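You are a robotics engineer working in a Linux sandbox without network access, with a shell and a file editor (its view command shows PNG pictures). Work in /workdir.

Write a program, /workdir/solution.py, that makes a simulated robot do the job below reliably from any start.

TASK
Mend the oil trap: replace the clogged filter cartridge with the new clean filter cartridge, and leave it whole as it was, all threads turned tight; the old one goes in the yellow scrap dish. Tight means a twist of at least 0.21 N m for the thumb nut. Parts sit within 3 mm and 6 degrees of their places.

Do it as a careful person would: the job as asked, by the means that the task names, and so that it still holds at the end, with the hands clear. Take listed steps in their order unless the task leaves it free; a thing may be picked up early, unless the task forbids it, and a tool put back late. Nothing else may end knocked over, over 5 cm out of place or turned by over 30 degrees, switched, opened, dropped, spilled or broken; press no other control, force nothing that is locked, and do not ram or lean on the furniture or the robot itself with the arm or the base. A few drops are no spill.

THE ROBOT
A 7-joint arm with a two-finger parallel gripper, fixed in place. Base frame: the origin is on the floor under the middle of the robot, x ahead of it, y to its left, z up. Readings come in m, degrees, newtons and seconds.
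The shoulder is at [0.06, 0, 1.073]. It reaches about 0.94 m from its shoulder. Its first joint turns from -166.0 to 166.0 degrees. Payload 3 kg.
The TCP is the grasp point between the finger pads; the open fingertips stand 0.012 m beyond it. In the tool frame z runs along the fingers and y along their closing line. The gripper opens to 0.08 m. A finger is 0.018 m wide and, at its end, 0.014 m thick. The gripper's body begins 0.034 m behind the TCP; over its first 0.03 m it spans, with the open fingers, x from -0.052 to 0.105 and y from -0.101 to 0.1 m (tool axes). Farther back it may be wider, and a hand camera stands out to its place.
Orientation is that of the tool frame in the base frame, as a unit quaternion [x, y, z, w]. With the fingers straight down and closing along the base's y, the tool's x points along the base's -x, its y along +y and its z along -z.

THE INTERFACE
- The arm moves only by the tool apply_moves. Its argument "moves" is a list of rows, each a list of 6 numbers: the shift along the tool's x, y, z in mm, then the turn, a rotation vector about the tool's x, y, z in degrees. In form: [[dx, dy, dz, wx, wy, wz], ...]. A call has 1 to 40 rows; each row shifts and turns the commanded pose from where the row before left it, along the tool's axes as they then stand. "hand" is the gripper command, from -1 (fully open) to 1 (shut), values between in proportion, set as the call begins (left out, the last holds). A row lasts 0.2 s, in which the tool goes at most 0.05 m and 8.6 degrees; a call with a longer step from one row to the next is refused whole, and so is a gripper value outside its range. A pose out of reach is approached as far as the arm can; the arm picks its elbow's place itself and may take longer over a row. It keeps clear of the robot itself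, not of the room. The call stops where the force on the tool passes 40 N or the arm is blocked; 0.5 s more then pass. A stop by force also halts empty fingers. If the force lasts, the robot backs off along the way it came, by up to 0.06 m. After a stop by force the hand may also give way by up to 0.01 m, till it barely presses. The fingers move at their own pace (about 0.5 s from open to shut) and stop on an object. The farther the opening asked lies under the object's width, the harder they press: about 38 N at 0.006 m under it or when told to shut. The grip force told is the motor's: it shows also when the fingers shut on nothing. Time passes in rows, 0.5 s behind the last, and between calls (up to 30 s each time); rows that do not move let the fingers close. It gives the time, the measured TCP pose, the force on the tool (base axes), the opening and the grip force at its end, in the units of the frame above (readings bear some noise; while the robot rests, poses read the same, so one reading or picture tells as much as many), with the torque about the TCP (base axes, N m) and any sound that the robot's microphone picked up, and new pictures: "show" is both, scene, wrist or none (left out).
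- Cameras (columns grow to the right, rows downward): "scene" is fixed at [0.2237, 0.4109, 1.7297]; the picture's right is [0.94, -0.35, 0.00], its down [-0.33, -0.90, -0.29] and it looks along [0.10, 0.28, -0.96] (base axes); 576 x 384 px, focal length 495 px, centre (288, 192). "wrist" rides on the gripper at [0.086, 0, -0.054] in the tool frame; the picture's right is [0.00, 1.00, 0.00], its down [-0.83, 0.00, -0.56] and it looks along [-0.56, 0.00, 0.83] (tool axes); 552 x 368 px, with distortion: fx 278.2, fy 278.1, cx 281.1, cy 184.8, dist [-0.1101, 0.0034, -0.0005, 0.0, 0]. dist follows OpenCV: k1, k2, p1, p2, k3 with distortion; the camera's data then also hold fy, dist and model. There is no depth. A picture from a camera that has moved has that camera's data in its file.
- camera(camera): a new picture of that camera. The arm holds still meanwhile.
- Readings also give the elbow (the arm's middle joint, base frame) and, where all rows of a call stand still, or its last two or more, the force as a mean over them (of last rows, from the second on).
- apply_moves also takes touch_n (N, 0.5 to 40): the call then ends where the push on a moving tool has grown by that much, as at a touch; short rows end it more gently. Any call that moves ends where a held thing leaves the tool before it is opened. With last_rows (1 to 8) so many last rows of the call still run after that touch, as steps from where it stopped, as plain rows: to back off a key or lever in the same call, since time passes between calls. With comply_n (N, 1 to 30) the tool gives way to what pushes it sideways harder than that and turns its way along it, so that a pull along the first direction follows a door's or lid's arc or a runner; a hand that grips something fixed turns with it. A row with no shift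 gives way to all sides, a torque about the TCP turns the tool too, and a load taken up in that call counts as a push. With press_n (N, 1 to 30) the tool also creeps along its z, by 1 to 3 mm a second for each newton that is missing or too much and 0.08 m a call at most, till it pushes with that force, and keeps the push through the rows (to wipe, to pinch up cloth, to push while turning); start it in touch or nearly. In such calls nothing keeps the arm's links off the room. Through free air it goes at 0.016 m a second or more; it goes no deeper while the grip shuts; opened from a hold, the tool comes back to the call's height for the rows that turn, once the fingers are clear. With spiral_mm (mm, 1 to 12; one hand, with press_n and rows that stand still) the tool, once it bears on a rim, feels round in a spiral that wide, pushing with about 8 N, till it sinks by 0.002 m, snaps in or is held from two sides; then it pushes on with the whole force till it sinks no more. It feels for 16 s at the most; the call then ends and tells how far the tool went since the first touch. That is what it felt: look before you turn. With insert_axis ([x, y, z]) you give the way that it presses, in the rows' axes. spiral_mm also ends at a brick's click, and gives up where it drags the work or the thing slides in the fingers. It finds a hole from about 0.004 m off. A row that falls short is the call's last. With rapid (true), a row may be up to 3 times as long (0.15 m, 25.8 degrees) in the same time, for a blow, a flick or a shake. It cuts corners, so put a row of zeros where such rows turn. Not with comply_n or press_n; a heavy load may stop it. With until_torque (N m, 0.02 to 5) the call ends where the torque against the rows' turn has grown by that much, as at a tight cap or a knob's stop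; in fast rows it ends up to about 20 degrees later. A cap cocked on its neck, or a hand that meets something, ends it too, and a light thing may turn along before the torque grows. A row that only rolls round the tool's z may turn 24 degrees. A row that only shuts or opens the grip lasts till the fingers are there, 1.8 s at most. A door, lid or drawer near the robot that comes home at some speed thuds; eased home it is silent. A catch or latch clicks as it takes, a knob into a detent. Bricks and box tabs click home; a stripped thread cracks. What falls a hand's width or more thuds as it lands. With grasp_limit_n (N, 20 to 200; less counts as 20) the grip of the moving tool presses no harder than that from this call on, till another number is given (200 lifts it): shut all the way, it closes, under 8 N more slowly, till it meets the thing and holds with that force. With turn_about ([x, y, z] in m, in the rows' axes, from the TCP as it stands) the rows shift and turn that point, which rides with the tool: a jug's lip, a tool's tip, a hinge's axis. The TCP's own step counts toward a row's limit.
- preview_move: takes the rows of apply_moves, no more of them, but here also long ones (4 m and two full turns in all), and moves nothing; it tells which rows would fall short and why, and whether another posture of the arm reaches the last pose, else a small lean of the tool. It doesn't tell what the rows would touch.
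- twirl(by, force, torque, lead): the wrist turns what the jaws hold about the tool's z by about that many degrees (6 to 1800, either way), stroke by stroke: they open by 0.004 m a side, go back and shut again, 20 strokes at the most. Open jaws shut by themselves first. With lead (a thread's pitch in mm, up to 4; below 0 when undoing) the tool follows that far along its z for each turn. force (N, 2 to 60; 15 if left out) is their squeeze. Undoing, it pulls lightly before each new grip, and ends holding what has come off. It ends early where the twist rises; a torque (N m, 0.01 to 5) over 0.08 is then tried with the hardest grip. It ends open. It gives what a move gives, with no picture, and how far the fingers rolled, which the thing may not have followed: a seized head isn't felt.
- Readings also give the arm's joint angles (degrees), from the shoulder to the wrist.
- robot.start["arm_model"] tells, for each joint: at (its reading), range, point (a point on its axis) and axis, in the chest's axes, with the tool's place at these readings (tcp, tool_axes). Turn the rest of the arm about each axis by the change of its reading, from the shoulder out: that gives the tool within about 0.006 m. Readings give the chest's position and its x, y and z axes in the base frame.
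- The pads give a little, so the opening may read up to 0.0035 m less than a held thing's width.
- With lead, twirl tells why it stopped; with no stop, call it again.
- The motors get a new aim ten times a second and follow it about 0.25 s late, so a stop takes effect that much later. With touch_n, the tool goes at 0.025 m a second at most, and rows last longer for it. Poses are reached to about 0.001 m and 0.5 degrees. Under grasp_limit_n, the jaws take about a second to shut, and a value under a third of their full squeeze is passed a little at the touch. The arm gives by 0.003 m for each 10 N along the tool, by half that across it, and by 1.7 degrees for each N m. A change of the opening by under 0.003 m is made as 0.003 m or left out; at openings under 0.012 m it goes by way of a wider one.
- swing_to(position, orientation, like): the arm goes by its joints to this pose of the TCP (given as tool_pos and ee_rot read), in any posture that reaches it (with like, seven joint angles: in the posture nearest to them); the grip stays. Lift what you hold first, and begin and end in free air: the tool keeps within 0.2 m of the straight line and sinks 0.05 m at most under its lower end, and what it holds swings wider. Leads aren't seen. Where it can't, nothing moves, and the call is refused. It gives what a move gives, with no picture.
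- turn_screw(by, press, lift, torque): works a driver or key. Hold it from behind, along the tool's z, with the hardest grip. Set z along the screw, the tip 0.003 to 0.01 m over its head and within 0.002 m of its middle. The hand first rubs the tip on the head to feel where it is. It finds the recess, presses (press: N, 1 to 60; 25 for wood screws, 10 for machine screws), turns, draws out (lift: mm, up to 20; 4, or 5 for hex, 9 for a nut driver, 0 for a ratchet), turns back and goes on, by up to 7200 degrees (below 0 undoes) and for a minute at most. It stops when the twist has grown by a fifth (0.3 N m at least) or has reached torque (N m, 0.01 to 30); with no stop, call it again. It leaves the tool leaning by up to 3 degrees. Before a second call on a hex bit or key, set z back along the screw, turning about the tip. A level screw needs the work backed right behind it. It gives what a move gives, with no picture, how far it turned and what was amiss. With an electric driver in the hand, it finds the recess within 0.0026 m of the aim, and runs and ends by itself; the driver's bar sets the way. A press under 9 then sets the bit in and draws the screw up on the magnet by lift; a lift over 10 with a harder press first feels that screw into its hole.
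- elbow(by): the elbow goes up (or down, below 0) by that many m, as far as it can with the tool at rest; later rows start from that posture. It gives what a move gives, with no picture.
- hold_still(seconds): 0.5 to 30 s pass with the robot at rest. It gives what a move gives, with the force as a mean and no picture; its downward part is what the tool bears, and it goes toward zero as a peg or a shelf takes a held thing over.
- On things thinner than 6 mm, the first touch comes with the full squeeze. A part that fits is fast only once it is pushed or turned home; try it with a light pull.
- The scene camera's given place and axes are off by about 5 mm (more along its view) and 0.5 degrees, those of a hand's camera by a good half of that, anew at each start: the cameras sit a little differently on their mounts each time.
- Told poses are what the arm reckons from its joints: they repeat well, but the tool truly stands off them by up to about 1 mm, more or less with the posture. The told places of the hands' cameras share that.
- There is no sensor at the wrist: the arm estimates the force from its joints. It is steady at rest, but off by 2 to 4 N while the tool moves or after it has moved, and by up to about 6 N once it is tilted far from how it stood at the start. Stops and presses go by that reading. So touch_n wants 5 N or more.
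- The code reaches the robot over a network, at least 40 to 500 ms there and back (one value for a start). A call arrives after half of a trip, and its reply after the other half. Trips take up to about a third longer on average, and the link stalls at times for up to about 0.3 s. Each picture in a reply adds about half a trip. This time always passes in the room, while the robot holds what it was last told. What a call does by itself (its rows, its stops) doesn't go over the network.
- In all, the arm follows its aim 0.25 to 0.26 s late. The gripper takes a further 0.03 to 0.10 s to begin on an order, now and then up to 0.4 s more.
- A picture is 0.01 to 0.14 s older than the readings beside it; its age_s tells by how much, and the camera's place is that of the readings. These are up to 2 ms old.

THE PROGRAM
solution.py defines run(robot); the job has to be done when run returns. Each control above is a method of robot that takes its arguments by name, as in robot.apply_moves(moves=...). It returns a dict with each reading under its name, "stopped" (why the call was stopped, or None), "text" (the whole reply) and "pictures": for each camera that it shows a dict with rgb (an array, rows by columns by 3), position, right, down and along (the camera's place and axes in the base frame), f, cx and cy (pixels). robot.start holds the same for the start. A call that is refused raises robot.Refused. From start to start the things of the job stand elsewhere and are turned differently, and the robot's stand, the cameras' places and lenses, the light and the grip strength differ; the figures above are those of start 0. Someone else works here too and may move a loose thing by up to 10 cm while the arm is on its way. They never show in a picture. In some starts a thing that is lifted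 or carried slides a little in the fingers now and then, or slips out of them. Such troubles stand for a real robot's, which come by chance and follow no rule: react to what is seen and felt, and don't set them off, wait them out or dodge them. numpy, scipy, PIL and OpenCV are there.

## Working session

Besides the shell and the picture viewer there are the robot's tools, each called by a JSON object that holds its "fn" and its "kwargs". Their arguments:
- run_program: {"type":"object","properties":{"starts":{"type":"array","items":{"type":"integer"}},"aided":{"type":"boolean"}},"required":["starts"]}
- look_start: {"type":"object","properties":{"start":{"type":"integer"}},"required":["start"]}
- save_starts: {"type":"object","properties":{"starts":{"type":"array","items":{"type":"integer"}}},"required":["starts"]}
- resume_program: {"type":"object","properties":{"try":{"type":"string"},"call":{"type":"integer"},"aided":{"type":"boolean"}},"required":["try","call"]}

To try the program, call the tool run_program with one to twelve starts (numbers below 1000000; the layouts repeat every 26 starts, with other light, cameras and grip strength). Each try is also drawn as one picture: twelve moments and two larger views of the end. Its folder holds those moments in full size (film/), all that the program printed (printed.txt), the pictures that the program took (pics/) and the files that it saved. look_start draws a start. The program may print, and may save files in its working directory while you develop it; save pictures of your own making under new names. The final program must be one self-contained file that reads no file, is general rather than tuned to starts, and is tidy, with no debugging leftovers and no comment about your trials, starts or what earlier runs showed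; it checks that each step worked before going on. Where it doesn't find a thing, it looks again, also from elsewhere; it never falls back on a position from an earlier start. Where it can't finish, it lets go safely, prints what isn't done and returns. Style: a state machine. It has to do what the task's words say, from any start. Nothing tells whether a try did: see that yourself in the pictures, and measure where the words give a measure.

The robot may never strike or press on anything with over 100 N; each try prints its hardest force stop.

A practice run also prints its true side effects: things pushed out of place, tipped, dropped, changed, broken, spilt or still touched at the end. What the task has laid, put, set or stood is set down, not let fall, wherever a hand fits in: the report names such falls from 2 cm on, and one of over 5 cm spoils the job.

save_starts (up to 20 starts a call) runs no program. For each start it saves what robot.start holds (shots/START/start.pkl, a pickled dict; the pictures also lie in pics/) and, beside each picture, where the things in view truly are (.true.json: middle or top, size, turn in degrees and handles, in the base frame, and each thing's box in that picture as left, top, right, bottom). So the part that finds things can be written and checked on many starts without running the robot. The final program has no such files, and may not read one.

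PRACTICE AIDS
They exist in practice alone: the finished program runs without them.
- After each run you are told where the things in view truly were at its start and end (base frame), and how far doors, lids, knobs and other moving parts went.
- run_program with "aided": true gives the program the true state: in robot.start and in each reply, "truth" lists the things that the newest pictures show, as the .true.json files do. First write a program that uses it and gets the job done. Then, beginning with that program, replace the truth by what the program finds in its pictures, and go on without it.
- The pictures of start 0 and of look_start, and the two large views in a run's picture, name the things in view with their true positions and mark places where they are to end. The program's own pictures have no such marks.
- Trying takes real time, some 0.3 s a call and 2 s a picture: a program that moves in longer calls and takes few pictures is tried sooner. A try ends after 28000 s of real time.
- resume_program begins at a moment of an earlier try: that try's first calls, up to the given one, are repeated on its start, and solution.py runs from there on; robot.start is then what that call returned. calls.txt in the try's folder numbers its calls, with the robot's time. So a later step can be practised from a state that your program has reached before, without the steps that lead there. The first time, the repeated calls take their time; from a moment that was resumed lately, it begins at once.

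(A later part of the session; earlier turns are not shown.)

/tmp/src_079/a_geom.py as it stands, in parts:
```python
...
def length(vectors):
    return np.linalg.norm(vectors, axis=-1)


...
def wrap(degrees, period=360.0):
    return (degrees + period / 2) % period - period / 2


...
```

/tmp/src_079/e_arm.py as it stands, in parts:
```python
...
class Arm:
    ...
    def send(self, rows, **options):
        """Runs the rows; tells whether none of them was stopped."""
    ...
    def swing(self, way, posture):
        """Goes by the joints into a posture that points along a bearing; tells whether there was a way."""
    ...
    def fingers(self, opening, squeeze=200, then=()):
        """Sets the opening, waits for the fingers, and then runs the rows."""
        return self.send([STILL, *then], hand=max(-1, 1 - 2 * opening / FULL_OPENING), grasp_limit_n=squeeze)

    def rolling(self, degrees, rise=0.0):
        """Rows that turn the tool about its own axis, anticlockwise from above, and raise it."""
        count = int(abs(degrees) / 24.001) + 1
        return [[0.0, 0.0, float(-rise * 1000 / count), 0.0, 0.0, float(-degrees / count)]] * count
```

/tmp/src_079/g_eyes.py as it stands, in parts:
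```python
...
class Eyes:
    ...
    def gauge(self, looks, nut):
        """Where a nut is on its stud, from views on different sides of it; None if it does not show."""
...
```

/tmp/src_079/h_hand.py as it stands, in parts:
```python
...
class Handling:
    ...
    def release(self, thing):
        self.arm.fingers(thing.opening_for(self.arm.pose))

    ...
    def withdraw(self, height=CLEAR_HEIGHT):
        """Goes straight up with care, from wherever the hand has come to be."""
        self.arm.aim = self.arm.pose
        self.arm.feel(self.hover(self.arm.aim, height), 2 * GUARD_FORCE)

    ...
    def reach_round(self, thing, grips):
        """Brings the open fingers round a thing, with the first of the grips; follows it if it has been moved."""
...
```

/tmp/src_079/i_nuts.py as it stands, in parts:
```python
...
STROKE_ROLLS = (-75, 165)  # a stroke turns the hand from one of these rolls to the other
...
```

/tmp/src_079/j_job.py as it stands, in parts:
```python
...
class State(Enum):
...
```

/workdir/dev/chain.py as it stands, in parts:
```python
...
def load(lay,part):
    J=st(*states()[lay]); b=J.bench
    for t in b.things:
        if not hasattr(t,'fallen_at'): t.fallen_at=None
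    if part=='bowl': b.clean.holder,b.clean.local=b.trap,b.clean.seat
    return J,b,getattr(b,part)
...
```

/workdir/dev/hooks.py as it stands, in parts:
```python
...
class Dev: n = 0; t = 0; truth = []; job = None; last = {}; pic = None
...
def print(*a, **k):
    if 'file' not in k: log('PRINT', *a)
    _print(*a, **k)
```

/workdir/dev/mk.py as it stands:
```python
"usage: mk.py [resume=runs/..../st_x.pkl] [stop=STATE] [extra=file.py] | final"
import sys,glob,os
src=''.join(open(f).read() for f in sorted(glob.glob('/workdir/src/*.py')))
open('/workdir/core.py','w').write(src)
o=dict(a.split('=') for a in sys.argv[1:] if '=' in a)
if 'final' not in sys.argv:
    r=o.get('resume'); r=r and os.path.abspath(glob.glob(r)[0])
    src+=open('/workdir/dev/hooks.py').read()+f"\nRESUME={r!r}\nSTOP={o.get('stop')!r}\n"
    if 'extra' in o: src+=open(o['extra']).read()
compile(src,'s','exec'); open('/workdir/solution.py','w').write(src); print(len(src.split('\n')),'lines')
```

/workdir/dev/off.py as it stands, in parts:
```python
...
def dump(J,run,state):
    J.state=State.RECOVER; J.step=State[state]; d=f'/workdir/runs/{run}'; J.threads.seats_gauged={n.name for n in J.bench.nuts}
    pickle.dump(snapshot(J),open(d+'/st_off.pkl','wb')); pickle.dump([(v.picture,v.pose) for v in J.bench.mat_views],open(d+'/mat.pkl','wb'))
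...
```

```bash
cd /workdir && cat > dev/twirls2.py <<'E'
import sys,glob,os,pickle,re,numpy as np
def raw(d):
    f=open(d+'/raw.pk','rb')
    while True:
        try: yield pickle.load(f)
        except EOFError: return
std = ('time_s', 'tool_pos', 'ee_rot', 'wrist_force', 'moment', 'width', 'grip_force', 'joint angles', 'elbow', 'chest position', 'chest axes', "joints allow a turn about the tool's z of", 'mean force', 'truth', 'stops so far')
for d in sorted(glob.glob('/workdir/runs/*')):
    if not os.path.exists(d+'/raw.pk') or not sys.argv[1]<=os.path.basename(d)[:3]<=sys.argv[2]: continue
    last=None; gf=0
    for n,name,kw,o in raw(d):
        gf=max(gf,o.get('grip_force',0))
        if name=='twirl':
            g=lambda o:[t for t in o.get('truth',[]) if t['name']=='oil trap base']
            dy=g(o)[0]['yaw']-g(last)[0]['yaw'] if g(o) and g(last) else 0
            nut=lambda o:min([t for t in o.get('truth',[]) if t['name']=='thumb nut'] or [dict(yaw=0,centre=[0,0,0])],key=lambda t:np.linalg.norm(np.array(t['centre'])-last['tool_pos']))
            dn=(nut(o)['yaw']-nut(last)['yaw']-dy+180)%360-180
            print(os.path.basename(d)[:3]+'/'+os.path.basename(d)[9:],n,'G%.0f'%gf,kw['torque'],kw['force'],'dt %.1f'%(o['time_s']-last['time_s']),'n%d t%d'%(dn,dy),nut(o).get('foot_top_z'),nut(o)['centre'][2],[l[:int(sys.argv[3])] for l in o['text'].split('\n') if l.split(':')[0] not in std])
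        if 'tool_pos' in o: last=o
E
python3 dev/twirls2.py 070 070 70 | cut -c1-230
```

```text
070/24 396 G46 0.3 15 dt 16.4 n-131 t0 [0.833, 0.848] 0.84 ['fingers rolled: 125.0', 'strokes: 3', 'stopped: the twist at the wrist rose to the torque asked for']
070/24 409 G46 0.3 15 dt 11.5 n-80 t0 [0.833, 0.848] 0.84 ['fingers rolled: 180.0', 'strokes: 2']
070/24 422 G46 0.3 15 dt 13.0 n-10 t0 [0.833, 0.848] 0.84 ['fingers rolled: 12.0', 'strokes: 2', 'stopped: the twist at the wrist rose to the torque asked for']
070/24 435 G46 0.5 15 dt 11.4 n-1 t0 [0.833, 0.848] 0.84 ['fingers rolled: 180.0', 'strokes: 2']
070/24 448 G46 0.5 15 dt 11.0 n0 t-1 [0.833, 0.848] 0.84 ['fingers rolled: 180.0', 'strokes: 2']
070/300 371 G37 0.3 15 dt 16.3 n-135 t1 [0.833, 0.848] 0.84 ['fingers rolled: 142.0', 'strokes: 3', 'stopped: the twist at the wrist rose to the torque asked for']
070/300 384 G37 0.3 15 dt 11.3 n-107 t-1 [0.833, 0.848] 0.84 ['fingers rolled: 180.0', 'strokes: 2']
070/300 397 G37 0.3 15 dt 12.3 n-3 t0 [0.833, 0.848] 0.84 ['fingers rolled: 12.0', 'strokes: 2', 'stopped: the twist at the wrist rose to the torque asked for']
070/300 410 G37 0.5 15 dt 10.4 n1 t-1 [0.833, 0.848] 0.84 ['fingers rolled: 180.0', 'strokes: 2']
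070/300 423 G37 0.5 15 dt 10.1 n-5 t-1 [0.833, 0.848] 0.84 ['fingers rolled: 180.0', 'strokes: 2']
070/307 357 G36 0.3 15 dt 15.7 n-116 t1 [0.833, 0.848] 0.84 ['fingers rolled: 101.0', 'strokes: 3', 'stopped: the twist at the wrist rose to the torque asked for']
070/307 370 G36 0.3 15 dt 16.0 n-37 t0 [0.833, 0.848] 0.84 ['fingers rolled: 63.0', 'strokes: 3', 'stopped: the twist at the wrist rose to the torque asked for']
070/307 383 G36 0.5 15 dt 16.5 n0 t-2 [0.833, 0.848] 0.84 ['fingers rolled: 102.0', 'strokes: 3', 'stopped: the twist at the wrist rose to the torque asked for']
070/307 396 G36 0.5 15 dt 11.8 n-3 t0 [0.833, 0.848] 0.84 ['fingers rolled: 180.0', 'strokes: 2']
070/314 373 G45 0.3 15 dt 12.8 n-2 t0 [0.833, 0.848] 0.84 ['fingers rolled: 1.0', 'strokes: 2', 'stopped: the twist at the wrist rose to the torque asked for']
070/314 386 G45 0.3 15 dt 15.5 n-1 t0 [0.833, 0.848] 0.84 ['fingers rolled: 59.0', 'strokes: 2', 'stopped: the twist at the wrist rose to the torque asked for']
070/314 399 G45 0.5 15 dt 10.7 n-6 t0 [0.833, 0.848] 0.84 ['fingers rolled: 180.0', 'strokes: 2']
070/314 412 G45 0.5 15 dt 11.6 n1 t-1 [0.833, 0.848] 0.84 ['fingers rolled: 180.0', 'strokes: 2']
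070/33 360 G37 0.3 15 dt 8.8 n-180 t0 [0.833, 0.848] 0.84 ['fingers rolled: 180.0', 'strokes: 2']
070/33 373 G37 0.3 15 dt 10.4 n-66 t0 [0.833, 0.848] 0.84 ['fingers rolled: 180.0', 'strokes: 2']
070/33 386 G37 0.3 15 dt 15.6 n-2 t0 [0.833, 0.848] 0.84 ['fingers rolled: 54.0', 'strokes: 2', 'stopped: the twist at the wrist rose to the torque asked for']
070/33 399 G37 0.3 15 dt 11.3 n-76 t-1 [0.833, 0.848] 0.84 ['fingers rolled: 180.0', 'strokes: 2']
070/33 412 G37 0.3 15 dt 12.3 n-2 t0 [0.833, 0.848] 0.84 ['fingers rolled: 1.0', 'strokes: 2', 'stopped: the twist at the wrist rose to the torque asked for']
070/33 425 G37 0.5 15 dt 18.3 n-1 t0 [0.833, 0.848] 0.84 ['fingers rolled: 180.0', 'strokes: 3']
070/33 438 G37 0.5 15 dt 10.8 n0 t-2 [0.833, 0.848] 0.84 ['fingers rolled: 180.0', 'strokes: 2']
070/331 370 G48 0.3 15 dt 9.1 n-155 t0 [0.833, 0.848] 0.84 ['fingers rolled: 180.0', 'strokes: 2']
070/331 383 G48 0.3 15 dt 12.3 n-10 t0 [0.833, 0.848] 0.84 ['fingers rolled: 2.0', 'strokes: 2', 'stopped: the twist at the wrist rose to the torque asked for']
070/331 397 G48 0.3 15 dt 16.6 n-47 t0 [0.833, 0.848] 0.84 ['fingers rolled: 64.0', 'strokes: 3', 'stopped: the twist at the wrist rose to the torque asked for']
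070/331 410 G48 0.5 15 dt 10.2 n1 t-1 [0.833, 0.848] 0.84 ['fingers rolled: 180.0', 'strokes: 2']
070/331 423 G48 0.5 15 dt 10.2 n-1 t-1 [0.833, 0.848] 0.84 ['fingers rolled: 180.0', 'strokes: 2']
070/368 385 G36 0.3 15 dt 14.0 n-1 t0 [0.833, 0.848] 0.84 ['fingers rolled: 37.0', 'strokes: 2', 'stopped: the twist at the wrist rose to the torque asked for']
070/368 398 G36 0.3 15 dt 13.3 n-3 t0 [0.833, 0.848] 0.841 ['fingers rolled: 22.0', 'strokes: 2', 'stopped: the twist at the wrist rose to the torque asked for']
070/368 411 G36 0.5 15 dt 10.3 n0 t-1 [0.833, 0.848] 0.84 ['fingers rolled: 180.0', 'strokes: 2']
070/368 424 G36 0.5 15 dt 10.0 n-19 t-1 [0.833, 0.848] 0.84 ['fingers rolled: 180.0', 'strokes: 2']
070/387 404 G36 0.3 15 dt 16.0 n-81 t0 [0.833, 0.848] 0.84 ['fingers rolled: 94.0', 'strokes: 3', 'stopped: the twist at the wrist rose to the torque asked for']
070/387 417 G36 0.3 15 dt 18.8 n-34 t0 [0.833, 0.848] 0.84 ['fingers rolled: 84.0', 'strokes: 2', 'stopped: the twist at the wrist rose to the torque asked for']
070/387 430 G36 0.5 15 dt 11.5 n-1 t0 [0.833, 0.848] 0.84 ['fingers rolled: 180.0', 'strokes: 2']
070/387 443 G36 0.5 15 dt 10.9 n-4 t-2 [0.833, 0.848] 0.84 ['fingers rolled: 180.0', 'strokes: 2']
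070/388 372 G34 0.3 15 dt 24.0 n-129 t0 [0.833, 0.848] 0.84 ['fingers rolled: 111.0', 'strokes: 4', 'stopped: the twist at the wrist rose to the torque asked for']
070/388 385 G34 0.3 15 dt 19.6 n-102 t0 [0.833, 0.848] 0.841 ['fingers rolled: 115.0', 'strokes: 3', 'stopped: the twist at the wrist rose to the torque asked for']
070/388 398 G34 0.5 15 dt 11.9 n-1 t0 [0.833, 0.848] 0.84 ['fingers rolled: 180.0', 'strokes: 2']
070/388 411 G34 0.5 15 dt 10.9 n-41 t-1 [0.833, 0.848] 0.84 ['fingers rolled: 180.0', 'strokes: 2']
070/393 409 G45 0.3 15 dt 18.6 n-32 t0 [0.833, 0.848] 0.84 ['fingers rolled: 84.0', 'strokes: 2', 'stopped: the twist at the wrist rose to the torque asked for']
070/393 422 G45 0.3 15 dt 15.4 n-58 t0 [0.833, 0.848] 0.84 ['fingers rolled: 63.0', 'strokes: 3', 'stopped: the twist at the wrist rose to the torque asked for']
070/393 435 G45 0.5 15 dt 17.5 n1 t-1 [0.833, 0.848] 0.84 ['fingers rolled: 96.0', 'strokes: 3', 'stopped: the twist at the wrist rose to the torque asked for']
070/393 448 G45 0.5 15 dt 10.1 n-1 t0 [0.833, 0.848] 0.84 ['fingers rolled: 180.0', 'strokes: 2']
070/403 357 G45 0.3 15 dt 9.3 n-155 t0 [0.833, 0.848] 0.84 ['fingers rolled: 180.0', 'strokes: 2']
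070/403 370 G45 0.3 15 dt 12.1 n-10 t0 [0.833, 0.848] 0.84 ['fingers rolled: 2.0', 'strokes: 2', 'stopped: the twist at the wrist rose to the torque asked for']
070/403 383 G45 0.3 15 dt 18.0 n-80 t0 [0.833, 0.848] 0.84 ['fingers rolled: 101.0', 'strokes: 3', 'stopped: the twist at the wrist rose to the torque asked for']
070/403 396 G45 0.5 15 dt 19.9 n-1 t0 [0.833, 0.848] 0.84 ['fingers rolled: 180.0', 'strokes: 3']
070/403 409 G45 0.5 15 dt 10.0 n-1 t-3 [0.833, 0.848] 0.84 ['fingers rolled: 180.0', 'strokes: 2']
```

```bash
cd /workdir
cat > dev/rock.py <<'E'

_run = run
def run(robot):
    _run(robot)
    job = Dev.job; arm = job.arm; LOG = []
    if job.step is not State.INSPECT and job.state.name != STOP: return
    def state(nut):
        T = arm.reading["truth"]
        me = min([t for t in T if t["name"] == "thumb nut"], key=lambda t: length(np.array(t["centre"]) - nut.middle))
        return me, [t for t in T if "base" in t["name"]][0], [t for t in T if "bar" in t["name"]][0]
    for k, nut in enumerate(job.bench.nuts):
        job.threads.reach_round(nut, STROKE_ROLLS[0])
        job.threads.gauge(nut, STROKE_ROLLS)
        job.threads.swing(nut, 60)
        arm.fingers(0)
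        LOG.append((k, 0, arm.reading["moment"][2], arm.width, *state(nut)))
        for step in [5, -5] * 12:
            arm.send(arm.rolling(step / 3) * 3)
            LOG.append((k, step, arm.reading["moment"][2], arm.width, *state(nut)))
        job.handling.release(nut)
        job.handling.withdraw()
        R = [r for r in LOG if r[0] == k]
        ang = [wrap(r[4]['yaw'] - r[5]['yaw'] - R[0][4]['yaw'] + R[0][5]['yaw']) for r in R]
        m = np.array([r[2] for r in R])
        print(f"nut {k}: do {m[2::2].mean():.2f} undo {m[1::2].mean():.2f} half {(m[2::2].mean() - m[1::2].mean()) / 2:.2f} angles {np.mean(ang[2::2]):.1f}/{np.mean(ang[1::2]):.1f} z {R[0][4]['centre'][2]}")
    pickle.dump(LOG, open("rock.pkl", "wb"))
E
python3 dev/mk.py extra=dev/rock.py; df -h /workdir | tail -1; free -g | head -2
```

```text
2462 lines
/dev/vda        252G  7.2G   74G   9% /
               total        used        free      shared  buff/cache   available
Mem:               3           0           3           0           0           3
```

{"fn": "run_program", "kwargs": {"starts": [524,525,526,527,528,529,530,531,532,533,534,535], "aided": true}}

```text
start 524: the program crashed; ended at 919 s after 499 calls; force stops 0; side effects: none; picture: runs/084_start524/film.png
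truly, at the start (base frame, m): oil trap base middle [0.354, 0.747, 0.787], turned 49.0 degrees; clean filter cartridge middle [0.545, 0.682, 0.753], turned -111.0 degrees; trap bowl middle [0.354, 0.747, 0.788], turned 49.0 degrees; clamp bar middle [0.354, 0.747, 0.827], turned 49.0 degrees; thumb nut middle [0.317, 0.705, 0.84], turned 49.0 degrees; thumb nut middle [0.391, 0.789, 0.84], turned 49.0 degrees; clogged filter cartridge middle [0.354, 0.747, 0.78], turned 49.0 degrees; yellow scrap dish top [0.142, 0.796, 0.732], turned -3.0 degrees
truly, at the end (base frame, m): oil trap base middle [0.358, 0.745, 0.787], turned 45.0 degrees; clean filter cartridge middle [0.358, 0.745, 0.78], turned -130.0 degrees; trap bowl middle [0.358, 0.745, 0.788], turned 15.0 degrees; clamp bar middle [0.357, 0.745, 0.827], turned 45.0 degrees; thumb nut middle [0.318, 0.705, 0.84], turned -115.0 degrees; thumb nut middle [0.397, 0.785, 0.841], turned -69.0 degrees; clogged filter cartridge middle [0.141, 0.788, 0.757], turned 63.0 degrees; parts board middle [0.327, 0.707, 0.727], turned -3.0 degrees; scrap dish middle [0.142, 0.796, 0.74], turned -3.0 degrees; oil trap leaflet middle [0.316, 1.002, 0.853], turned -4.0 degrees; yellow toner plug middle [0.634, 0.742, 0.726], turned -180.0 degrees; yellow toner plug middle [0.656, 0.802, 0.726], turned 180.0 degrees; purple toner plug middle [0.677, 0.742, 0.726], turned -180.0 degrees; purple toner plug middle [0.698, 0.802, 0.726], turned 180.0 degrees; yellow toner lead middle [0.644, 0.943, 0.722]; red toner plug middle [0.719, 0.742, 0.726], turned -180.0 degrees
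The oil trap is mended, and the clogged cartridge is in the scrap dish.
calls 457 sim 864s real 1109s cpu 46s
nut 0: do 0.70 undo -0.53 half 0.61 angles 0.0/0.0 z 0.84
Traceback (most recent call last):
  File "solution.py", line 2447, in run
    job.threads.reach_round(nut, STROKE_ROLLS[0])
    ~~~~~~~~~~~~~~~~~~~~~~~^^^^^^^^^^^^^^^^^^^^^^
  File "solution.py", line 1965, in reach_round
    self.handling.reach_round(nut, lambda: [self.bench.grip(nut, azimuth(nut.middle) + roll, 0)])
    ~~~~~~~~~~~~~~~~~~~~~~~~~^^^^^^^^^^^^^^^^^^^^^^^^^^^^^^^^^^^^^^^^^^^^^^^^^^^^^^^^^^^^^^^^^^^^
  File "solution.py", line 1714, in reach_round
    self.descend(grip)
    ~~~~~~~~~~~~^^^^^^
  File "solution.py", line 1642, in descend
    self.arm.go(raised(path[0], self.arm.aim[2, 3] - path[0][2, 3]))
    ~~~~~~~~~~~^^^^^^^^^^^^^^^^^^^^^^^^^^^^^^^^^^^^^^^^^^^^^^^^^^^^^
  File "solution.py", line 832, in go
    free = self.send(self.rows_through(poses, step))
  File "solution.py", line 810, in send
    self.note(self.robot.apply_moves(moves=rows[first:first + 40], **options))
              ~~~~~~~~~~~~~~~~~~~~~~^^^^^^^^^^^^^^^^^^^^^^^^^^^^^^^^^^^^^^^^^
  File "solution.py", line 2377, in call
    try: o = getattr(s.robot, name)(**kw)
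             ~~~~~~~~~~~~~~~~~~~~~~^^^^^^
Refused: row 2 steps farther than a row can; nothing moved

start 525: the program ran to its end; ended at 1007 s after 500 calls; force stops 0; side effects: none; picture: runs/084_start525/film.png
truly, at the start (base frame, m): oil trap base middle [0.513, 0.654, 0.787], turned -20.0 degrees; clean filter cartridge middle [0.561, 0.538, 0.753], turned -23.0 degrees; trap bowl middle [0.513, 0.654, 0.788], turned -20.0 degrees; clamp bar middle [0.513, 0.654, 0.827], turned -20.0 degrees; thumb nut middle [0.461, 0.674, 0.84], turned -20.0 degrees; thumb nut middle [0.566, 0.635, 0.84], turned -20.0 degrees; clogged filter cartridge middle [0.513, 0.654, 0.78], turned -20.0 degrees; yellow scrap dish top [0.261, 0.699, 0.732], turned -4.0 degrees; parts board middle [0.445, 0.605, 0.727], turned -4.0 degrees
truly, at the end (base frame, m): oil trap base middle [0.513, 0.65, 0.787], turned -23.0 degrees; clean filter cartridge middle [0.513, 0.65, 0.78], turned 32.0 degrees; trap bowl middle [0.512, 0.65, 0.788], turned -12.0 degrees; clamp bar middle [0.513, 0.651, 0.827], turned -23.0 degrees; thumb nut middle [0.461, 0.672, 0.84], turned -171.0 degrees; thumb nut middle [0.564, 0.628, 0.84], turned -111.0 degrees; clogged filter cartridge middle [0.266, 0.699, 0.757], turned -11.0 degrees; yellow scrap dish top [0.261, 0.699, 0.732], turned -4.0 degrees; parts board middle [0.445, 0.606, 0.727], turned -4.0 degrees; yellow toner plug middle [0.734, 0.642, 0.726], turned -180.0 degrees; yellow toner plug middle [0.756, 0.702, 0.726], turned 180.0 degrees; purple toner plug middle [0.777, 0.642, 0.726], turned -180.0 degrees; purple toner plug middle [0.798, 0.702, 0.726], turned 180.0 degrees; red toner plug middle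 [0.819, 0.642, 0.726], turned -180.0 degrees; yellow toner lead middle [0.744, 0.843, 0.722]; red toner plug middle [0.84, 0.702, 0.726], turned 180.0 degrees
The oil trap is mended, and the clogged cartridge is in the scrap dish.
calls 424 sim 889s real 1111s cpu 43s
nut 0: do 0.51 undo -0.59 half 0.55 angles 1.7/2.3 z 0.84
nut 1: do 0.24 undo -0.28 half 0.26 angles 2.1/5.8 z 0.84

start 526: the program ran to its end; ended at 830 s after 480 calls; force stops 0; side effects: none; picture: runs/084_start526/film.png
truly, at the start (base frame, m): oil trap base middle [0.455, 0.636, 0.787], turned 13.0 degrees; clean filter cartridge middle [0.465, 0.477, 0.753], turned 121.0 degrees; trap bowl middle [0.455, 0.636, 0.788], turned 13.0 degrees; clamp bar middle [0.455, 0.636, 0.827], turned 13.0 degrees; thumb nut middle [0.401, 0.623, 0.84], turned 13.0 degrees; thumb nut middle [0.51, 0.648, 0.84], turned 13.0 degrees; clogged filter cartridge middle [0.455, 0.636, 0.78], turned 13.0 degrees; yellow scrap dish top [0.195, 0.552, 0.732], turned -101.0 degrees; scrap dish middle [0.195, 0.552, 0.74], turned -101.0 degrees; purple face towel middle [-0.126, 0.65, 0.743], its own corners [[-0.204, 0.578, 0.728], [-0.047, 0.572, 0.739], [-0.055, 0.714, 0.753], [-0.182, 0.666, 0.763]], 29% lying open; white towel dish middle [-0.125, 0.65, 0.74], turned 0.0 degrees; parts board middle [0.344, 0.551, 0.727], turned 5.0 degrees
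truly, at the end (base frame, m): oil trap base middle [0.456, 0.634, 0.787], turned 10.0 degrees; clean filter cartridge middle [0.456, 0.634, 0.78], turned 64.0 degrees; trap bowl middle [0.455, 0.634, 0.788], turned -40.0 degrees; clamp bar middle [0.456, 0.635, 0.827], turned 10.0 degrees; thumb nut middle [0.401, 0.624, 0.84], turned -65.0 degrees; thumb nut middle [0.511, 0.644, 0.841], turned -42.0 degrees; clogged filter cartridge middle [0.195, 0.551, 0.757], turned 12.0 degrees; yellow scrap dish top [0.196, 0.552, 0.732], turned -101.0 degrees; yellow toner plug middle [0.634, 0.592, 0.726], turned -180.0 degrees; yellow toner plug middle [0.656, 0.652, 0.726], turned 180.0 degrees; purple toner plug middle [0.677, 0.592, 0.726], turned -180.0 degrees; purple toner plug middle [0.698, 0.652, 0.726], turned 180.0 degrees; parts board middle [0.344, 0.552, 0.727], turned 5.0 degrees; yellow toner lead middle [0.644, 0.793, 0.722]; red toner plug middle [0.719, 0.592, 0.726], turned -180.0 degrees; red toner plug middle [0.74, 0.652, 0.726], turned 180.0 degrees
The oil trap is mended, and the clogged cartridge is in the scrap dish.
calls 404 sim 737s real 970s cpu 45s
nut 0: do 0.44 undo -0.08 half 0.26 angles -0.9/-0.8 z 0.84
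nut 1: do 0.28 undo -0.19 half 0.23 angles 14.6/17.2 z 0.841

start 527: the program ran to its end; ended at 970 s after 507 calls; force stops 0; side effects: none; picture: runs/084_start527/film.png
truly, at the start (base frame, m): oil trap base middle [0.365, 0.655, 0.787], turned 5.0 degrees; clean filter cartridge middle [0.527, 0.696, 0.753], turned 139.0 degrees; trap bowl middle [0.365, 0.655, 0.788], turned 5.0 degrees; clamp bar middle [0.365, 0.655, 0.827], turned 5.0 degrees; thumb nut middle [0.309, 0.65, 0.84], turned 5.0 degrees; thumb nut middle [0.42, 0.66, 0.84], turned 5.0 degrees; clogged filter cartridge middle [0.365, 0.655, 0.78], turned 5.0 degrees; yellow scrap dish top [0.16, 0.773, 0.732], turned 3.0 degrees
truly, at the end (base frame, m): oil trap base middle [0.364, 0.656, 0.787], turned 4.0 degrees; clean filter cartridge middle [0.364, 0.656, 0.78], turned 115.0 degrees; trap bowl middle [0.364, 0.657, 0.788], turned 63.0 degrees; clamp bar middle [0.364, 0.657, 0.827], turned 4.0 degrees; thumb nut middle [0.308, 0.653, 0.84], turned -119.0 degrees; thumb nut middle [0.42, 0.66, 0.84], turned 99.0 degrees; clogged filter cartridge middle [0.162, 0.771, 0.757], turned 23.0 degrees; yellow scrap dish top [0.16, 0.773, 0.732], turned 3.0 degrees; parts board middle [0.354, 0.702, 0.727], turned 3.0 degrees; yellow toner plug middle [0.684, 0.742, 0.726], turned -180.0 degrees; scrap dish middle [0.16, 0.773, 0.74], turned 3.0 degrees; oil trap leaflet middle [0.428, 1.005, 0.853], turned -7.0 degrees; purple toner plug middle [0.727, 0.742, 0.726], turned -180.0 degrees; yellow toner plug middle [0.705, 0.802, 0.726], turned -180.0 degrees; purple toner plug middle [0.748, 0.802, 0.726], turned -180.0 degrees; red toner plug middle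 [0.769, 0.742, 0.726], turned -180.0 degrees
The oil trap is mended, and the clogged cartridge is in the scrap dish.
calls 431 sim 867s real 1103s cpu 48s
nut 0: do 0.09 undo -0.44 half 0.27 angles 3.9/3.8 z 0.84
nut 1: do 0.01 undo -0.11 half 0.06 angles 15.7/18.8 z 0.84

start 528: the program ran to its end; ended at 934 s after 477 calls; force stops 0; side effects: none; picture: runs/084_start528/film.png
truly, at the start (base frame, m): oil trap base middle [0.288, 0.678, 0.787], turned -50.0 degrees; clean filter cartridge middle [0.177, 0.634, 0.753], turned -81.0 degrees; trap bowl middle [0.288, 0.678, 0.788], turned -50.0 degrees; clamp bar middle [0.288, 0.678, 0.827], turned -50.0 degrees; thumb nut middle [0.252, 0.721, 0.84], turned -50.0 degrees; thumb nut middle [0.324, 0.634, 0.84], turned -50.0 degrees; clogged filter cartridge middle [0.288, 0.678, 0.78], turned -50.0 degrees; yellow scrap dish top [0.094, 0.747, 0.732], turned 129.0 degrees; parts board middle [0.195, 0.667, 0.727], turned -47.0 degrees
truly, at the end (base frame, m): oil trap base middle [0.286, 0.677, 0.787], turned -51.0 degrees; trap bowl middle [0.286, 0.677, 0.788], turned -32.0 degrees; clamp bar middle [0.286, 0.677, 0.827], turned -52.0 degrees; thumb nut middle [0.251, 0.72, 0.84], turned -155.0 degrees; thumb nut middle [0.321, 0.633, 0.84], turned -165.0 degrees; clogged filter cartridge middle [0.094, 0.748, 0.757], turned -34.0 degrees; yellow scrap dish top [0.094, 0.747, 0.732], turned 129.0 degrees; parts board middle [0.195, 0.667, 0.727], turned -47.0 degrees; oil trap leaflet middle [0.402, 0.86, 0.853], turned -46.0 degrees; scrap dish middle [0.094, 0.747, 0.74], turned 129.0 degrees; yellow toner lead middle [0.592, 0.6, 0.722]; purple toner lead middle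 [0.622, 0.57, 0.722]; red toner lead middle [0.652, 0.54, 0.722]; orange toner lead middle [0.682, 0.51, 0.722]
The oil trap is mended, and the clogged cartridge is in the scrap dish.
calls 401 sim 824s real 1044s cpu 45s
nut 0: do 0.78 undo -0.32 half 0.55 angles -6.7/-5.3 z 0.84
nut 1: do 0.34 undo -0.05 half 0.19 angles 15.1/18.0 z 0.84

start 529: the program crashed; ended at 862 s after 481 calls; force stops 0; side effects: none; picture: runs/084_start529/film.png
truly, at the start (base frame, m): oil trap base middle [0.464, 0.682, 0.787], turned -9.0 degrees; clean filter cartridge middle [0.533, 0.588, 0.753], turned -91.0 degrees; trap bowl middle [0.464, 0.682, 0.788], turned -9.0 degrees; clamp bar middle [0.464, 0.682, 0.827], turned -9.0 degrees; thumb nut middle [0.409, 0.691, 0.84], turned -9.0 degrees; thumb nut middle [0.519, 0.673, 0.84], turned -9.0 degrees; clogged filter cartridge middle [0.464, 0.682, 0.78], turned -9.0 degrees; yellow scrap dish top [0.257, 0.648, 0.732], turned -10.0 degrees; scrap dish middle [0.257, 0.648, 0.74], turned -10.0 degrees; purple face towel middle [-0.026, 0.75, 0.743], its own corners [[-0.104, 0.678, 0.728], [0.053, 0.672, 0.739], [0.045, 0.814, 0.753], [-0.082, 0.766, 0.763]], 29% lying open
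truly, at the end (base frame, m): oil trap base middle [0.464, 0.681, 0.787], turned -8.0 degrees; clean filter cartridge middle [0.464, 0.681, 0.78], turned -62.0 degrees; trap bowl middle [0.463, 0.682, 0.788], turned 2.0 degrees; clamp bar middle [0.463, 0.681, 0.827], turned -8.0 degrees; thumb nut middle [0.409, 0.689, 0.84], turned 148.0 degrees; thumb nut middle [0.52, 0.673, 0.84], turned -95.0 degrees; clogged filter cartridge middle [0.256, 0.649, 0.757], turned -14.0 degrees; parts board middle [0.407, 0.655, 0.727], turned -3.0 degrees; yellow toner plug middle [0.734, 0.692, 0.726], turned -180.0 degrees; scrap dish middle [0.256, 0.648, 0.74], turned -10.0 degrees; yellow toner plug middle [0.756, 0.752, 0.726], turned 180.0 degrees; purple toner plug middle [0.777, 0.692, 0.726], turned -180.0 degrees; oil trap leaflet middle [0.378, 0.96, 0.853], turned 3.0 degrees; purple toner plug middle [0.798, 0.752, 0.726], turned 180.0 degrees; red toner plug middle [0.819, 0.692, 0.726], turned -180.0 degrees; yellow toner lead middle [0.744, 0.893, 0.722]
The oil trap is mended, and the clogged cartridge is in the scrap dish.
calls 438 sim 809s real 1072s cpu 46s
nut 0: do 0.06 undo -0.71 half 0.38 angles 3.2/3.3 z 0.84
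Traceback (most recent call last):
  File "solution.py", line 2447, in run
    job.threads.reach_round(nut, STROKE_ROLLS[0])
    ~~~~~~~~~~~~~~~~~~~~~~~^^^^^^^^^^^^^^^^^^^^^^
  File "solution.py", line 1965, in reach_round
    self.handling.reach_round(nut, lambda: [self.bench.grip(nut, azimuth(nut.middle) + roll, 0)])
    ~~~~~~~~~~~~~~~~~~~~~~~~~^^^^^^^^^^^^^^^^^^^^^^^^^^^^^^^^^^^^^^^^^^^^^^^^^^^^^^^^^^^^^^^^^^^^
  File "solution.py", line 1714, in reach_round
    self.descend(grip)
    ~~~~~~~~~~~~^^^^^^
  File "solution.py", line 1642, in descend
    self.arm.go(raised(path[0], self.arm.aim[2, 3] - path[0][2, 3]))
    ~~~~~~~~~~~^^^^^^^^^^^^^^^^^^^^^^^^^^^^^^^^^^^^^^^^^^^^^^^^^^^^^
  File "solution.py", line 838, in go
    raise Trouble(f"the arm did not get where it was sent ({self.reading['stopped'] or 'out of reach'})")
<run_path>.Trouble: the arm did not get where it was sent (out of reach)

start 530: the program crashed; ended at 955 s after 472 calls; force stops 0; side effects: none; picture: runs/084_start530/film.png
truly, at the start (base frame, m): oil trap base middle [0.282, 0.757, 0.787], turned 31.0 degrees; clean filter cartridge middle [0.183, 0.624, 0.753], turned -13.0 degrees; trap bowl middle [0.282, 0.757, 0.788], turned 31.0 degrees; clamp bar middle [0.282, 0.757, 0.827], turned 31.0 degrees; thumb nut middle [0.233, 0.728, 0.84], turned 31.0 degrees; thumb nut middle [0.33, 0.785, 0.84], turned 31.0 degrees; clogged filter cartridge middle [0.282, 0.757, 0.78], turned 31.0 degrees; yellow scrap dish top [0.047, 0.761, 0.732], turned -124.0 degrees; parts board middle [0.147, 0.701, 0.727], turned 3.0 degrees; scrap dish middle [0.047, 0.761, 0.74], turned -124.0 degrees
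truly, at the end (base frame, m): oil trap base middle [0.281, 0.756, 0.787], turned 30.0 degrees; clean filter cartridge middle [0.281, 0.756, 0.78], turned 106.0 degrees; trap bowl middle [0.28, 0.756, 0.788], turned 61.0 degrees; clamp bar middle [0.28, 0.756, 0.827], turned 30.0 degrees; thumb nut middle [0.233, 0.728, 0.84], turned -109.0 degrees; thumb nut middle [0.329, 0.784, 0.84], turned -31.0 degrees; clogged filter cartridge middle [0.047, 0.762, 0.757], turned 23.0 degrees; yellow toner plug middle [0.484, 0.742, 0.726], turned -180.0 degrees; parts board middle [0.147, 0.701, 0.727], turned 3.0 degrees; yellow toner plug middle [0.505, 0.802, 0.726], turned -180.0 degrees; purple toner plug middle [0.527, 0.742, 0.726], turned -180.0 degrees; purple toner plug middle [0.548, 0.802, 0.726], turned -180.0 degrees; red toner plug middle [0.569, 0.742, 0.726], turned -180.0 degrees; yellow toner lead middle [0.494, 0.943, 0.722]; scrap dish middle [0.046, 0.761, 0.74], turned -124.0 degrees; red toner plug middle [0.59, 0.802, 0.726], turned -180.0 degrees
The oil trap is mended, and the clogged cartridge is in the scrap dish.
calls 429 sim 891s real 1133s cpu 47s
nut 0: do 0.36 undo -0.47 half 0.41 angles 6.8/8.7 z 0.84
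Traceback (most recent call last):
  File "solution.py", line 2447, in run
    job.threads.reach_round(nut, STROKE_ROLLS[0])
    ~~~~~~~~~~~~~~~~~~~~~~~^^^^^^^^^^^^^^^^^^^^^^
  File "solution.py", line 1965, in reach_round
    self.handling.reach_round(nut, lambda: [self.bench.grip(nut, azimuth(nut.middle) + roll, 0)])
    ~~~~~~~~~~~~~~~~~~~~~~~~~^^^^^^^^^^^^^^^^^^^^^^^^^^^^^^^^^^^^^^^^^^^^^^^^^^^^^^^^^^^^^^^^^^^^
  File "solution.py", line 1714, in reach_round
    self.descend(grip)
    ~~~~~~~~~~~~^^^^^^
  File "solution.py", line 1642, in descend
    self.arm.go(raised(path[0], self.arm.aim[2, 3] - path[0][2, 3]))
    ~~~~~~~~~~~^^^^^^^^^^^^^^^^^^^^^^^^^^^^^^^^^^^^^^^^^^^^^^^^^^^^^
  File "solution.py", line 838, in go
    raise Trouble(f"the arm did not get where it was sent ({self.reading['stopped'] or 'out of reach'})")
<run_path>.Trouble: the arm did not get where it was sent (out of reach)

start 531: the program ran to its end; ended at 119 s after 44 calls; force stops 0; side effects: none; picture: runs/084_start531/film.png
truly, at the start (base frame, m): oil trap base middle [0.457, 0.556, 0.787], turned -21.0 degrees; clean filter cartridge middle [0.708, 0.581, 0.753], turned -162.0 degrees; trap bowl middle [0.457, 0.556, 0.788], turned -21.0 degrees; clamp bar middle [0.457, 0.556, 0.827], turned -21.0 degrees; thumb nut middle [0.405, 0.576, 0.84], turned -21.0 degrees; thumb nut middle [0.509, 0.536, 0.84], turned -21.0 degrees; clogged filter cartridge middle [0.457, 0.556, 0.78], turned -21.0 degrees; yellow scrap dish top [0.27, 0.685, 0.732], turned 0.0 degrees
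truly, at the end (base frame, m): oil trap base middle [0.457, 0.556, 0.787], turned -21.0 degrees; clean filter cartridge middle [0.696, 0.623, 0.747], turned -168.0 degrees; trap bowl middle [0.457, 0.556, 0.788], turned -21.0 degrees; clamp bar middle [0.457, 0.556, 0.827], turned -21.0 degrees; thumb nut middle [0.405, 0.576, 0.84], turned -21.0 degrees; thumb nut middle [0.509, 0.536, 0.84], turned -21.0 degrees; clogged filter cartridge middle [0.457, 0.556, 0.78], turned -21.0 degrees; yellow scrap dish top [0.27, 0.685, 0.732], turned 0.0 degrees; parts board middle [0.46, 0.605, 0.727], turned 0.0 degrees; yellow toner plug middle [0.784, 0.642, 0.726], turned -180.0 degrees; purple toner plug middle [0.827, 0.642, 0.726], turned -180.0 degrees; yellow toner plug middle [0.806, 0.702, 0.726], turned 180.0 degrees; red toner plug middle [0.869, 0.642, 0.726], turned -180.0 degrees; purple toner plug middle [0.848, 0.702, 0.726], turned 180.0 degrees; red toner plug middle [0.89, 0.702, 0.726], turned 180.0 degrees; orange toner plug middle [0.912, 0.642, 0.726], turned -180.0 degrees
Trying to stand the clean cartridge within reach: the arm did not get where it was sent (stopped in row 5: the held thing left the tool; the commanded pose is now the measured one).
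Trying to stand the clean cartridge within reach: the hand cannot get at the clean cartridge.
Trying to stand the clean cartridge within reach: the hand cannot get at the clean cartridge.
Trying to stand the clean cartridge within reach: the hand cannot get at the clean cartridge.
Trying to stand the clean cartridge within reach: the hand cannot get at the clean cartridge.
Trying to stand the clean cartridge within reach: the hand cannot get at the clean cartridge.
Trying to stand the clean cartridge within reach: the hand cannot get at the clean cartridge.
Trying to stand the clean cartridge within reach: the hand cannot get at the clean cartridge.
Not done: stand the clean cartridge within reach; bring the trap within reach; take off the thumb nuts; take off the clamp bar; take off the bowl; put the clogged cartridge in the scrap dish; fit the clean cartridge; gather the fallen parts; fit the bowl; fit the clamp bar; screw on the thumb nuts; tighten the thumb nuts; put the trap back; check the work.
calls 44 sim 118s real 173s cpu 36s

start 532: the program ran to its end; ended at 885 s after 498 calls; force stops 0; side effects: none; picture: runs/084_start532/film.png
truly, at the start (base frame, m): oil trap base middle [0.783, 0.106, 0.787], turned -42.0 degrees; clean filter cartridge middle [0.764, -0.022, 0.753], turned 145.0 degrees; trap bowl middle [0.783, 0.106, 0.788], turned -42.0 degrees; clamp bar middle [0.783, 0.106, 0.827], turned -42.0 degrees; thumb nut middle [0.742, 0.144, 0.84], turned -42.0 degrees; thumb nut middle [0.825, 0.069, 0.84], turned -42.0 degrees; clogged filter cartridge middle [0.783, 0.106, 0.78], turned -42.0 degrees; yellow scrap dish top [0.603, 0.283, 0.732], turned -110.0 degrees; parts board middle [0.639, 0.164, 0.727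], turned -45.0 degrees
truly, at the end (base frame, m): oil trap base middle [0.782, 0.104, 0.787], turned -45.0 degrees; clean filter cartridge middle [0.782, 0.104, 0.78], turned 113.0 degrees; trap bowl middle [0.782, 0.104, 0.788], turned -106.0 degrees; clamp bar middle [0.782, 0.103, 0.827], turned -45.0 degrees; thumb nut middle [0.742, 0.143, 0.84], turned 178.0 degrees; thumb nut middle [0.821, 0.064, 0.84], turned 179.0 degrees; clogged filter cartridge middle [0.604, 0.283, 0.757], turned -23.0 degrees; yellow scrap dish top [0.603, 0.283, 0.732], turned -110.0 degrees; yellow toner plug middle [0.867, -0.03, 0.726], turned 135.0 degrees; yellow toner plug middle [0.925, -0.003, 0.726], turned 135.0 degrees; purple toner plug middle [0.897, -0.06, 0.726], turned 135.0 degrees; purple toner plug middle [0.955, -0.033, 0.726], turned 135.0 degrees; red toner plug middle [0.927, -0.09, 0.726], turned 135.0 degrees; yellow toner lead middle [1.016, 0.106, 0.722]; red toner plug middle [0.985, -0.063, 0.726], turned 135.0 degrees; parts board middle [0.639, 0.164, 0.727], turned -45.0 degrees
The oil trap is mended, and the clogged cartridge is in the scrap dish.
calls 422 sim 791s real 1052s cpu 43s
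nut 0: do -0.02 undo -0.60 half 0.29 angles 2.1/2.0 z 0.84
nut 1: do 0.38 undo -0.39 half 0.39 angles -8.6/-5.4 z 0.84

start 533: the program ran to its end; ended at 842 s after 494 calls; force stops 0; side effects: none; picture: runs/084_start533/film.png
truly, at the start (base frame, m): oil trap base middle [0.456, 0.605, 0.787], turned -7.0 degrees; clean filter cartridge middle [0.607, 0.562, 0.753], turned 125.0 degrees; trap bowl middle [0.456, 0.605, 0.788], turned -7.0 degrees; clamp bar middle [0.456, 0.605, 0.827], turned -7.0 degrees; thumb nut middle [0.401, 0.612, 0.84], turned -7.0 degrees; thumb nut middle [0.512, 0.598, 0.84], turned -7.0 degrees; clogged filter cartridge middle [0.456, 0.605, 0.78], turned -7.0 degrees; yellow scrap dish top [0.251, 0.696, 0.732], turned -4.0 degrees; parts board middle [0.435, 0.602, 0.727], turned -4.0 degrees; scrap dish middle [0.251, 0.696, 0.74], turned -4.0 degrees
truly, at the end (base frame, m): oil trap base middle [0.456, 0.605, 0.787], turned -9.0 degrees; clean filter cartridge middle [0.456, 0.605, 0.78], turned 154.0 degrees; trap bowl middle [0.455, 0.605, 0.788], turned -77.0 degrees; clamp bar middle [0.455, 0.605, 0.827], turned -10.0 degrees; thumb nut middle [0.401, 0.614, 0.84], turned -127.0 degrees; thumb nut middle [0.511, 0.596, 0.84], turned -111.0 degrees; clogged filter cartridge middle [0.253, 0.696, 0.757], turned 10.0 degrees; yellow scrap dish top [0.251, 0.696, 0.732], turned -4.0 degrees; parts board middle [0.435, 0.602, 0.727], turned -4.0 degrees; yellow toner plug middle [0.734, 0.642, 0.726], turned -180.0 degrees; yellow toner plug middle [0.756, 0.702, 0.726], turned 180.0 degrees; purple toner plug middle [0.777, 0.642, 0.726], turned -180.0 degrees; scrap dish middle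 [0.251, 0.696, 0.74], turned -4.0 degrees; purple toner plug middle [0.798, 0.702, 0.726], turned 180.0 degrees; oil trap leaflet middle [0.398, 0.92, 0.853], turned 3.0 degrees; red toner plug middle [0.819, 0.642, 0.726], turned -180.0 degrees
Trying to fit the bowl: the arm did not get where it was sent (stopped in row 6: the held thing left the tool; the commanded pose is now the measured one).
The oil trap is mended, and the clogged cartridge is in the scrap dish.
calls 418 sim 750s real 961s cpu 44s
nut 0: do 0.15 undo -0.16 half 0.16 angles 14.8/17.8 z 0.84
nut 1: do 0.25 undo -0.16 half 0.21 angles 0.6/4.4 z 0.84

start 534: the program crashed; ended at 879 s after 486 calls; force stops 0; side effects: none; picture: runs/084_start534/film.png
truly, at the start (base frame, m): oil trap base middle [0.289, 0.762, 0.787], turned 25.0 degrees; clean filter cartridge middle [0.465, 0.68, 0.753], turned 125.0 degrees; trap bowl middle [0.289, 0.762, 0.788], turned 25.0 degrees; clamp bar middle [0.289, 0.762, 0.827], turned 25.0 degrees; thumb nut middle [0.238, 0.738, 0.84], turned 25.0 degrees; thumb nut middle [0.34, 0.785, 0.84], turned 25.0 degrees; clogged filter cartridge middle [0.289, 0.762, 0.78], turned 25.0 degrees; yellow scrap dish top [0.07, 0.785, 0.732], turned 0.0 degrees; parts board middle [0.26, 0.705, 0.727], turned 0.0 degrees
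truly, at the end (base frame, m): oil trap base middle [0.29, 0.762, 0.787], turned 24.0 degrees; clean filter cartridge middle [0.29, 0.762, 0.78], turned -175.0 degrees; trap bowl middle [0.291, 0.762, 0.788], turned 45.0 degrees; clamp bar middle [0.29, 0.761, 0.827], turned 24.0 degrees; thumb nut middle [0.239, 0.738, 0.84], turned -155.0 degrees; thumb nut middle [0.341, 0.785, 0.84], turned -41.0 degrees; clogged filter cartridge middle [0.072, 0.786, 0.757], turned 15.0 degrees; parts board middle [0.261, 0.705, 0.727], turned 0.0 degrees; oil trap leaflet middle [0.261, 1.017, 0.853], turned 4.0 degrees; yellow toner plug middle [0.584, 0.742, 0.726], turned -180.0 degrees; scrap dish middle [0.071, 0.785, 0.74], turned 0.0 degrees; yellow toner plug middle [0.606, 0.802, 0.726], turned 180.0 degrees; purple toner plug middle [0.627, 0.742, 0.726], turned -180.0 degrees; purple toner plug middle [0.648, 0.802, 0.726], turned 180.0 degrees; yellow toner lead middle [0.594, 0.943, 0.722]; red toner plug middle [0.669, 0.742, 0.726], turned -180.0 degrees
Trying to fit the bowl: the arm did not get where it was sent (stopped in row 5: the held thing left the tool; the commanded pose is now the measured one).
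The oil trap is mended, and the clogged cartridge is in the scrap dish.
calls 443 sim 824s real 1063s cpu 47s
nut 0: do 0.38 undo -0.50 half 0.44 angles -3.0/-0.8 z 0.84
Traceback (most recent call last):
  File "solution.py", line 2447, in run
    job.threads.reach_round(nut, STROKE_ROLLS[0])
    ~~~~~~~~~~~~~~~~~~~~~~~^^^^^^^^^^^^^^^^^^^^^^
  File "solution.py", line 1965, in reach_round
    self.handling.reach_round(nut, lambda: [self.bench.grip(nut, azimuth(nut.middle) + roll, 0)])
    ~~~~~~~~~~~~~~~~~~~~~~~~~^^^^^^^^^^^^^^^^^^^^^^^^^^^^^^^^^^^^^^^^^^^^^^^^^^^^^^^^^^^^^^^^^^^^
  File "solution.py", line 1714, in reach_round
    self.descend(grip)
    ~~~~~~~~~~~~^^^^^^
  File "solution.py", line 1642, in descend
    self.arm.go(raised(path[0], self.arm.aim[2, 3] - path[0][2, 3]))
    ~~~~~~~~~~~^^^^^^^^^^^^^^^^^^^^^^^^^^^^^^^^^^^^^^^^^^^^^^^^^^^^^
  File "solution.py", line 838, in go
    raise Trouble(f"the arm did not get where it was sent ({self.reading['stopped'] or 'out of reach'})")
<run_path>.Trouble: the arm did not get where it was sent (out of reach)

start 535: the program ran to its end; ended at 887 s after 476 calls; force stops 0; side effects: none; picture: runs/084_start535/film.png
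truly, at the start (base frame, m): oil trap base middle [0.358, 0.683, 0.787], turned -15.0 degrees; clean filter cartridge middle [0.287, 0.541, 0.753], turned -119.0 degrees; trap bowl middle [0.358, 0.683, 0.788], turned -15.0 degrees; clamp bar middle [0.358, 0.683, 0.827], turned -15.0 degrees; thumb nut middle [0.304, 0.697, 0.84], turned -15.0 degrees; thumb nut middle [0.412, 0.669, 0.84], turned -15.0 degrees; clogged filter cartridge middle [0.358, 0.683, 0.78], turned -15.0 degrees; yellow scrap dish top [0.158, 0.684, 0.732], turned 171.0 degrees
truly, at the end (base frame, m): oil trap base middle [0.357, 0.68, 0.787], turned -18.0 degrees; clean filter cartridge middle [0.357, 0.68, 0.78], turned -133.0 degrees; trap bowl middle [0.357, 0.679, 0.788], turned 2.0 degrees; clamp bar middle [0.358, 0.68, 0.827], turned -18.0 degrees; thumb nut middle [0.41, 0.663, 0.84], turned -125.0 degrees; clogged filter cartridge middle [0.159, 0.683, 0.757], turned 1.0 degrees; yellow scrap dish top [0.158, 0.685, 0.732], turned 171.0 degrees; parts board middle [0.262, 0.613, 0.727], turned -2.0 degrees; yellow toner plug middle [0.584, 0.642, 0.726], turned -180.0 degrees; yellow toner plug middle [0.606, 0.702, 0.726], turned 180.0 degrees; purple toner plug middle [0.627, 0.642, 0.726], turned -180.0 degrees; purple toner plug middle [0.648, 0.702, 0.726], turned 180.0 degrees; scrap dish middle [0.158, 0.685, 0.74], turned 171.0 degrees; red toner plug middle [0.669, 0.642, 0.726], turned -180.0 degrees; yellow toner lead middle [0.594, 0.843, 0.722]; oil trap leaflet middle [0.273, 0.932, 0.853], turned 4.0 degrees
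The oil trap is mended, and the clogged cartridge is in the scrap dish.
calls 400 sim 787s real 1009s cpu 42s
nut 0: do 0.20 undo -0.49 half 0.34 angles 0.5/0.5 z 0.84
nut 1: do 0.09 undo -0.35 half 0.22 angles 17.4/19.8 z 0.84
```

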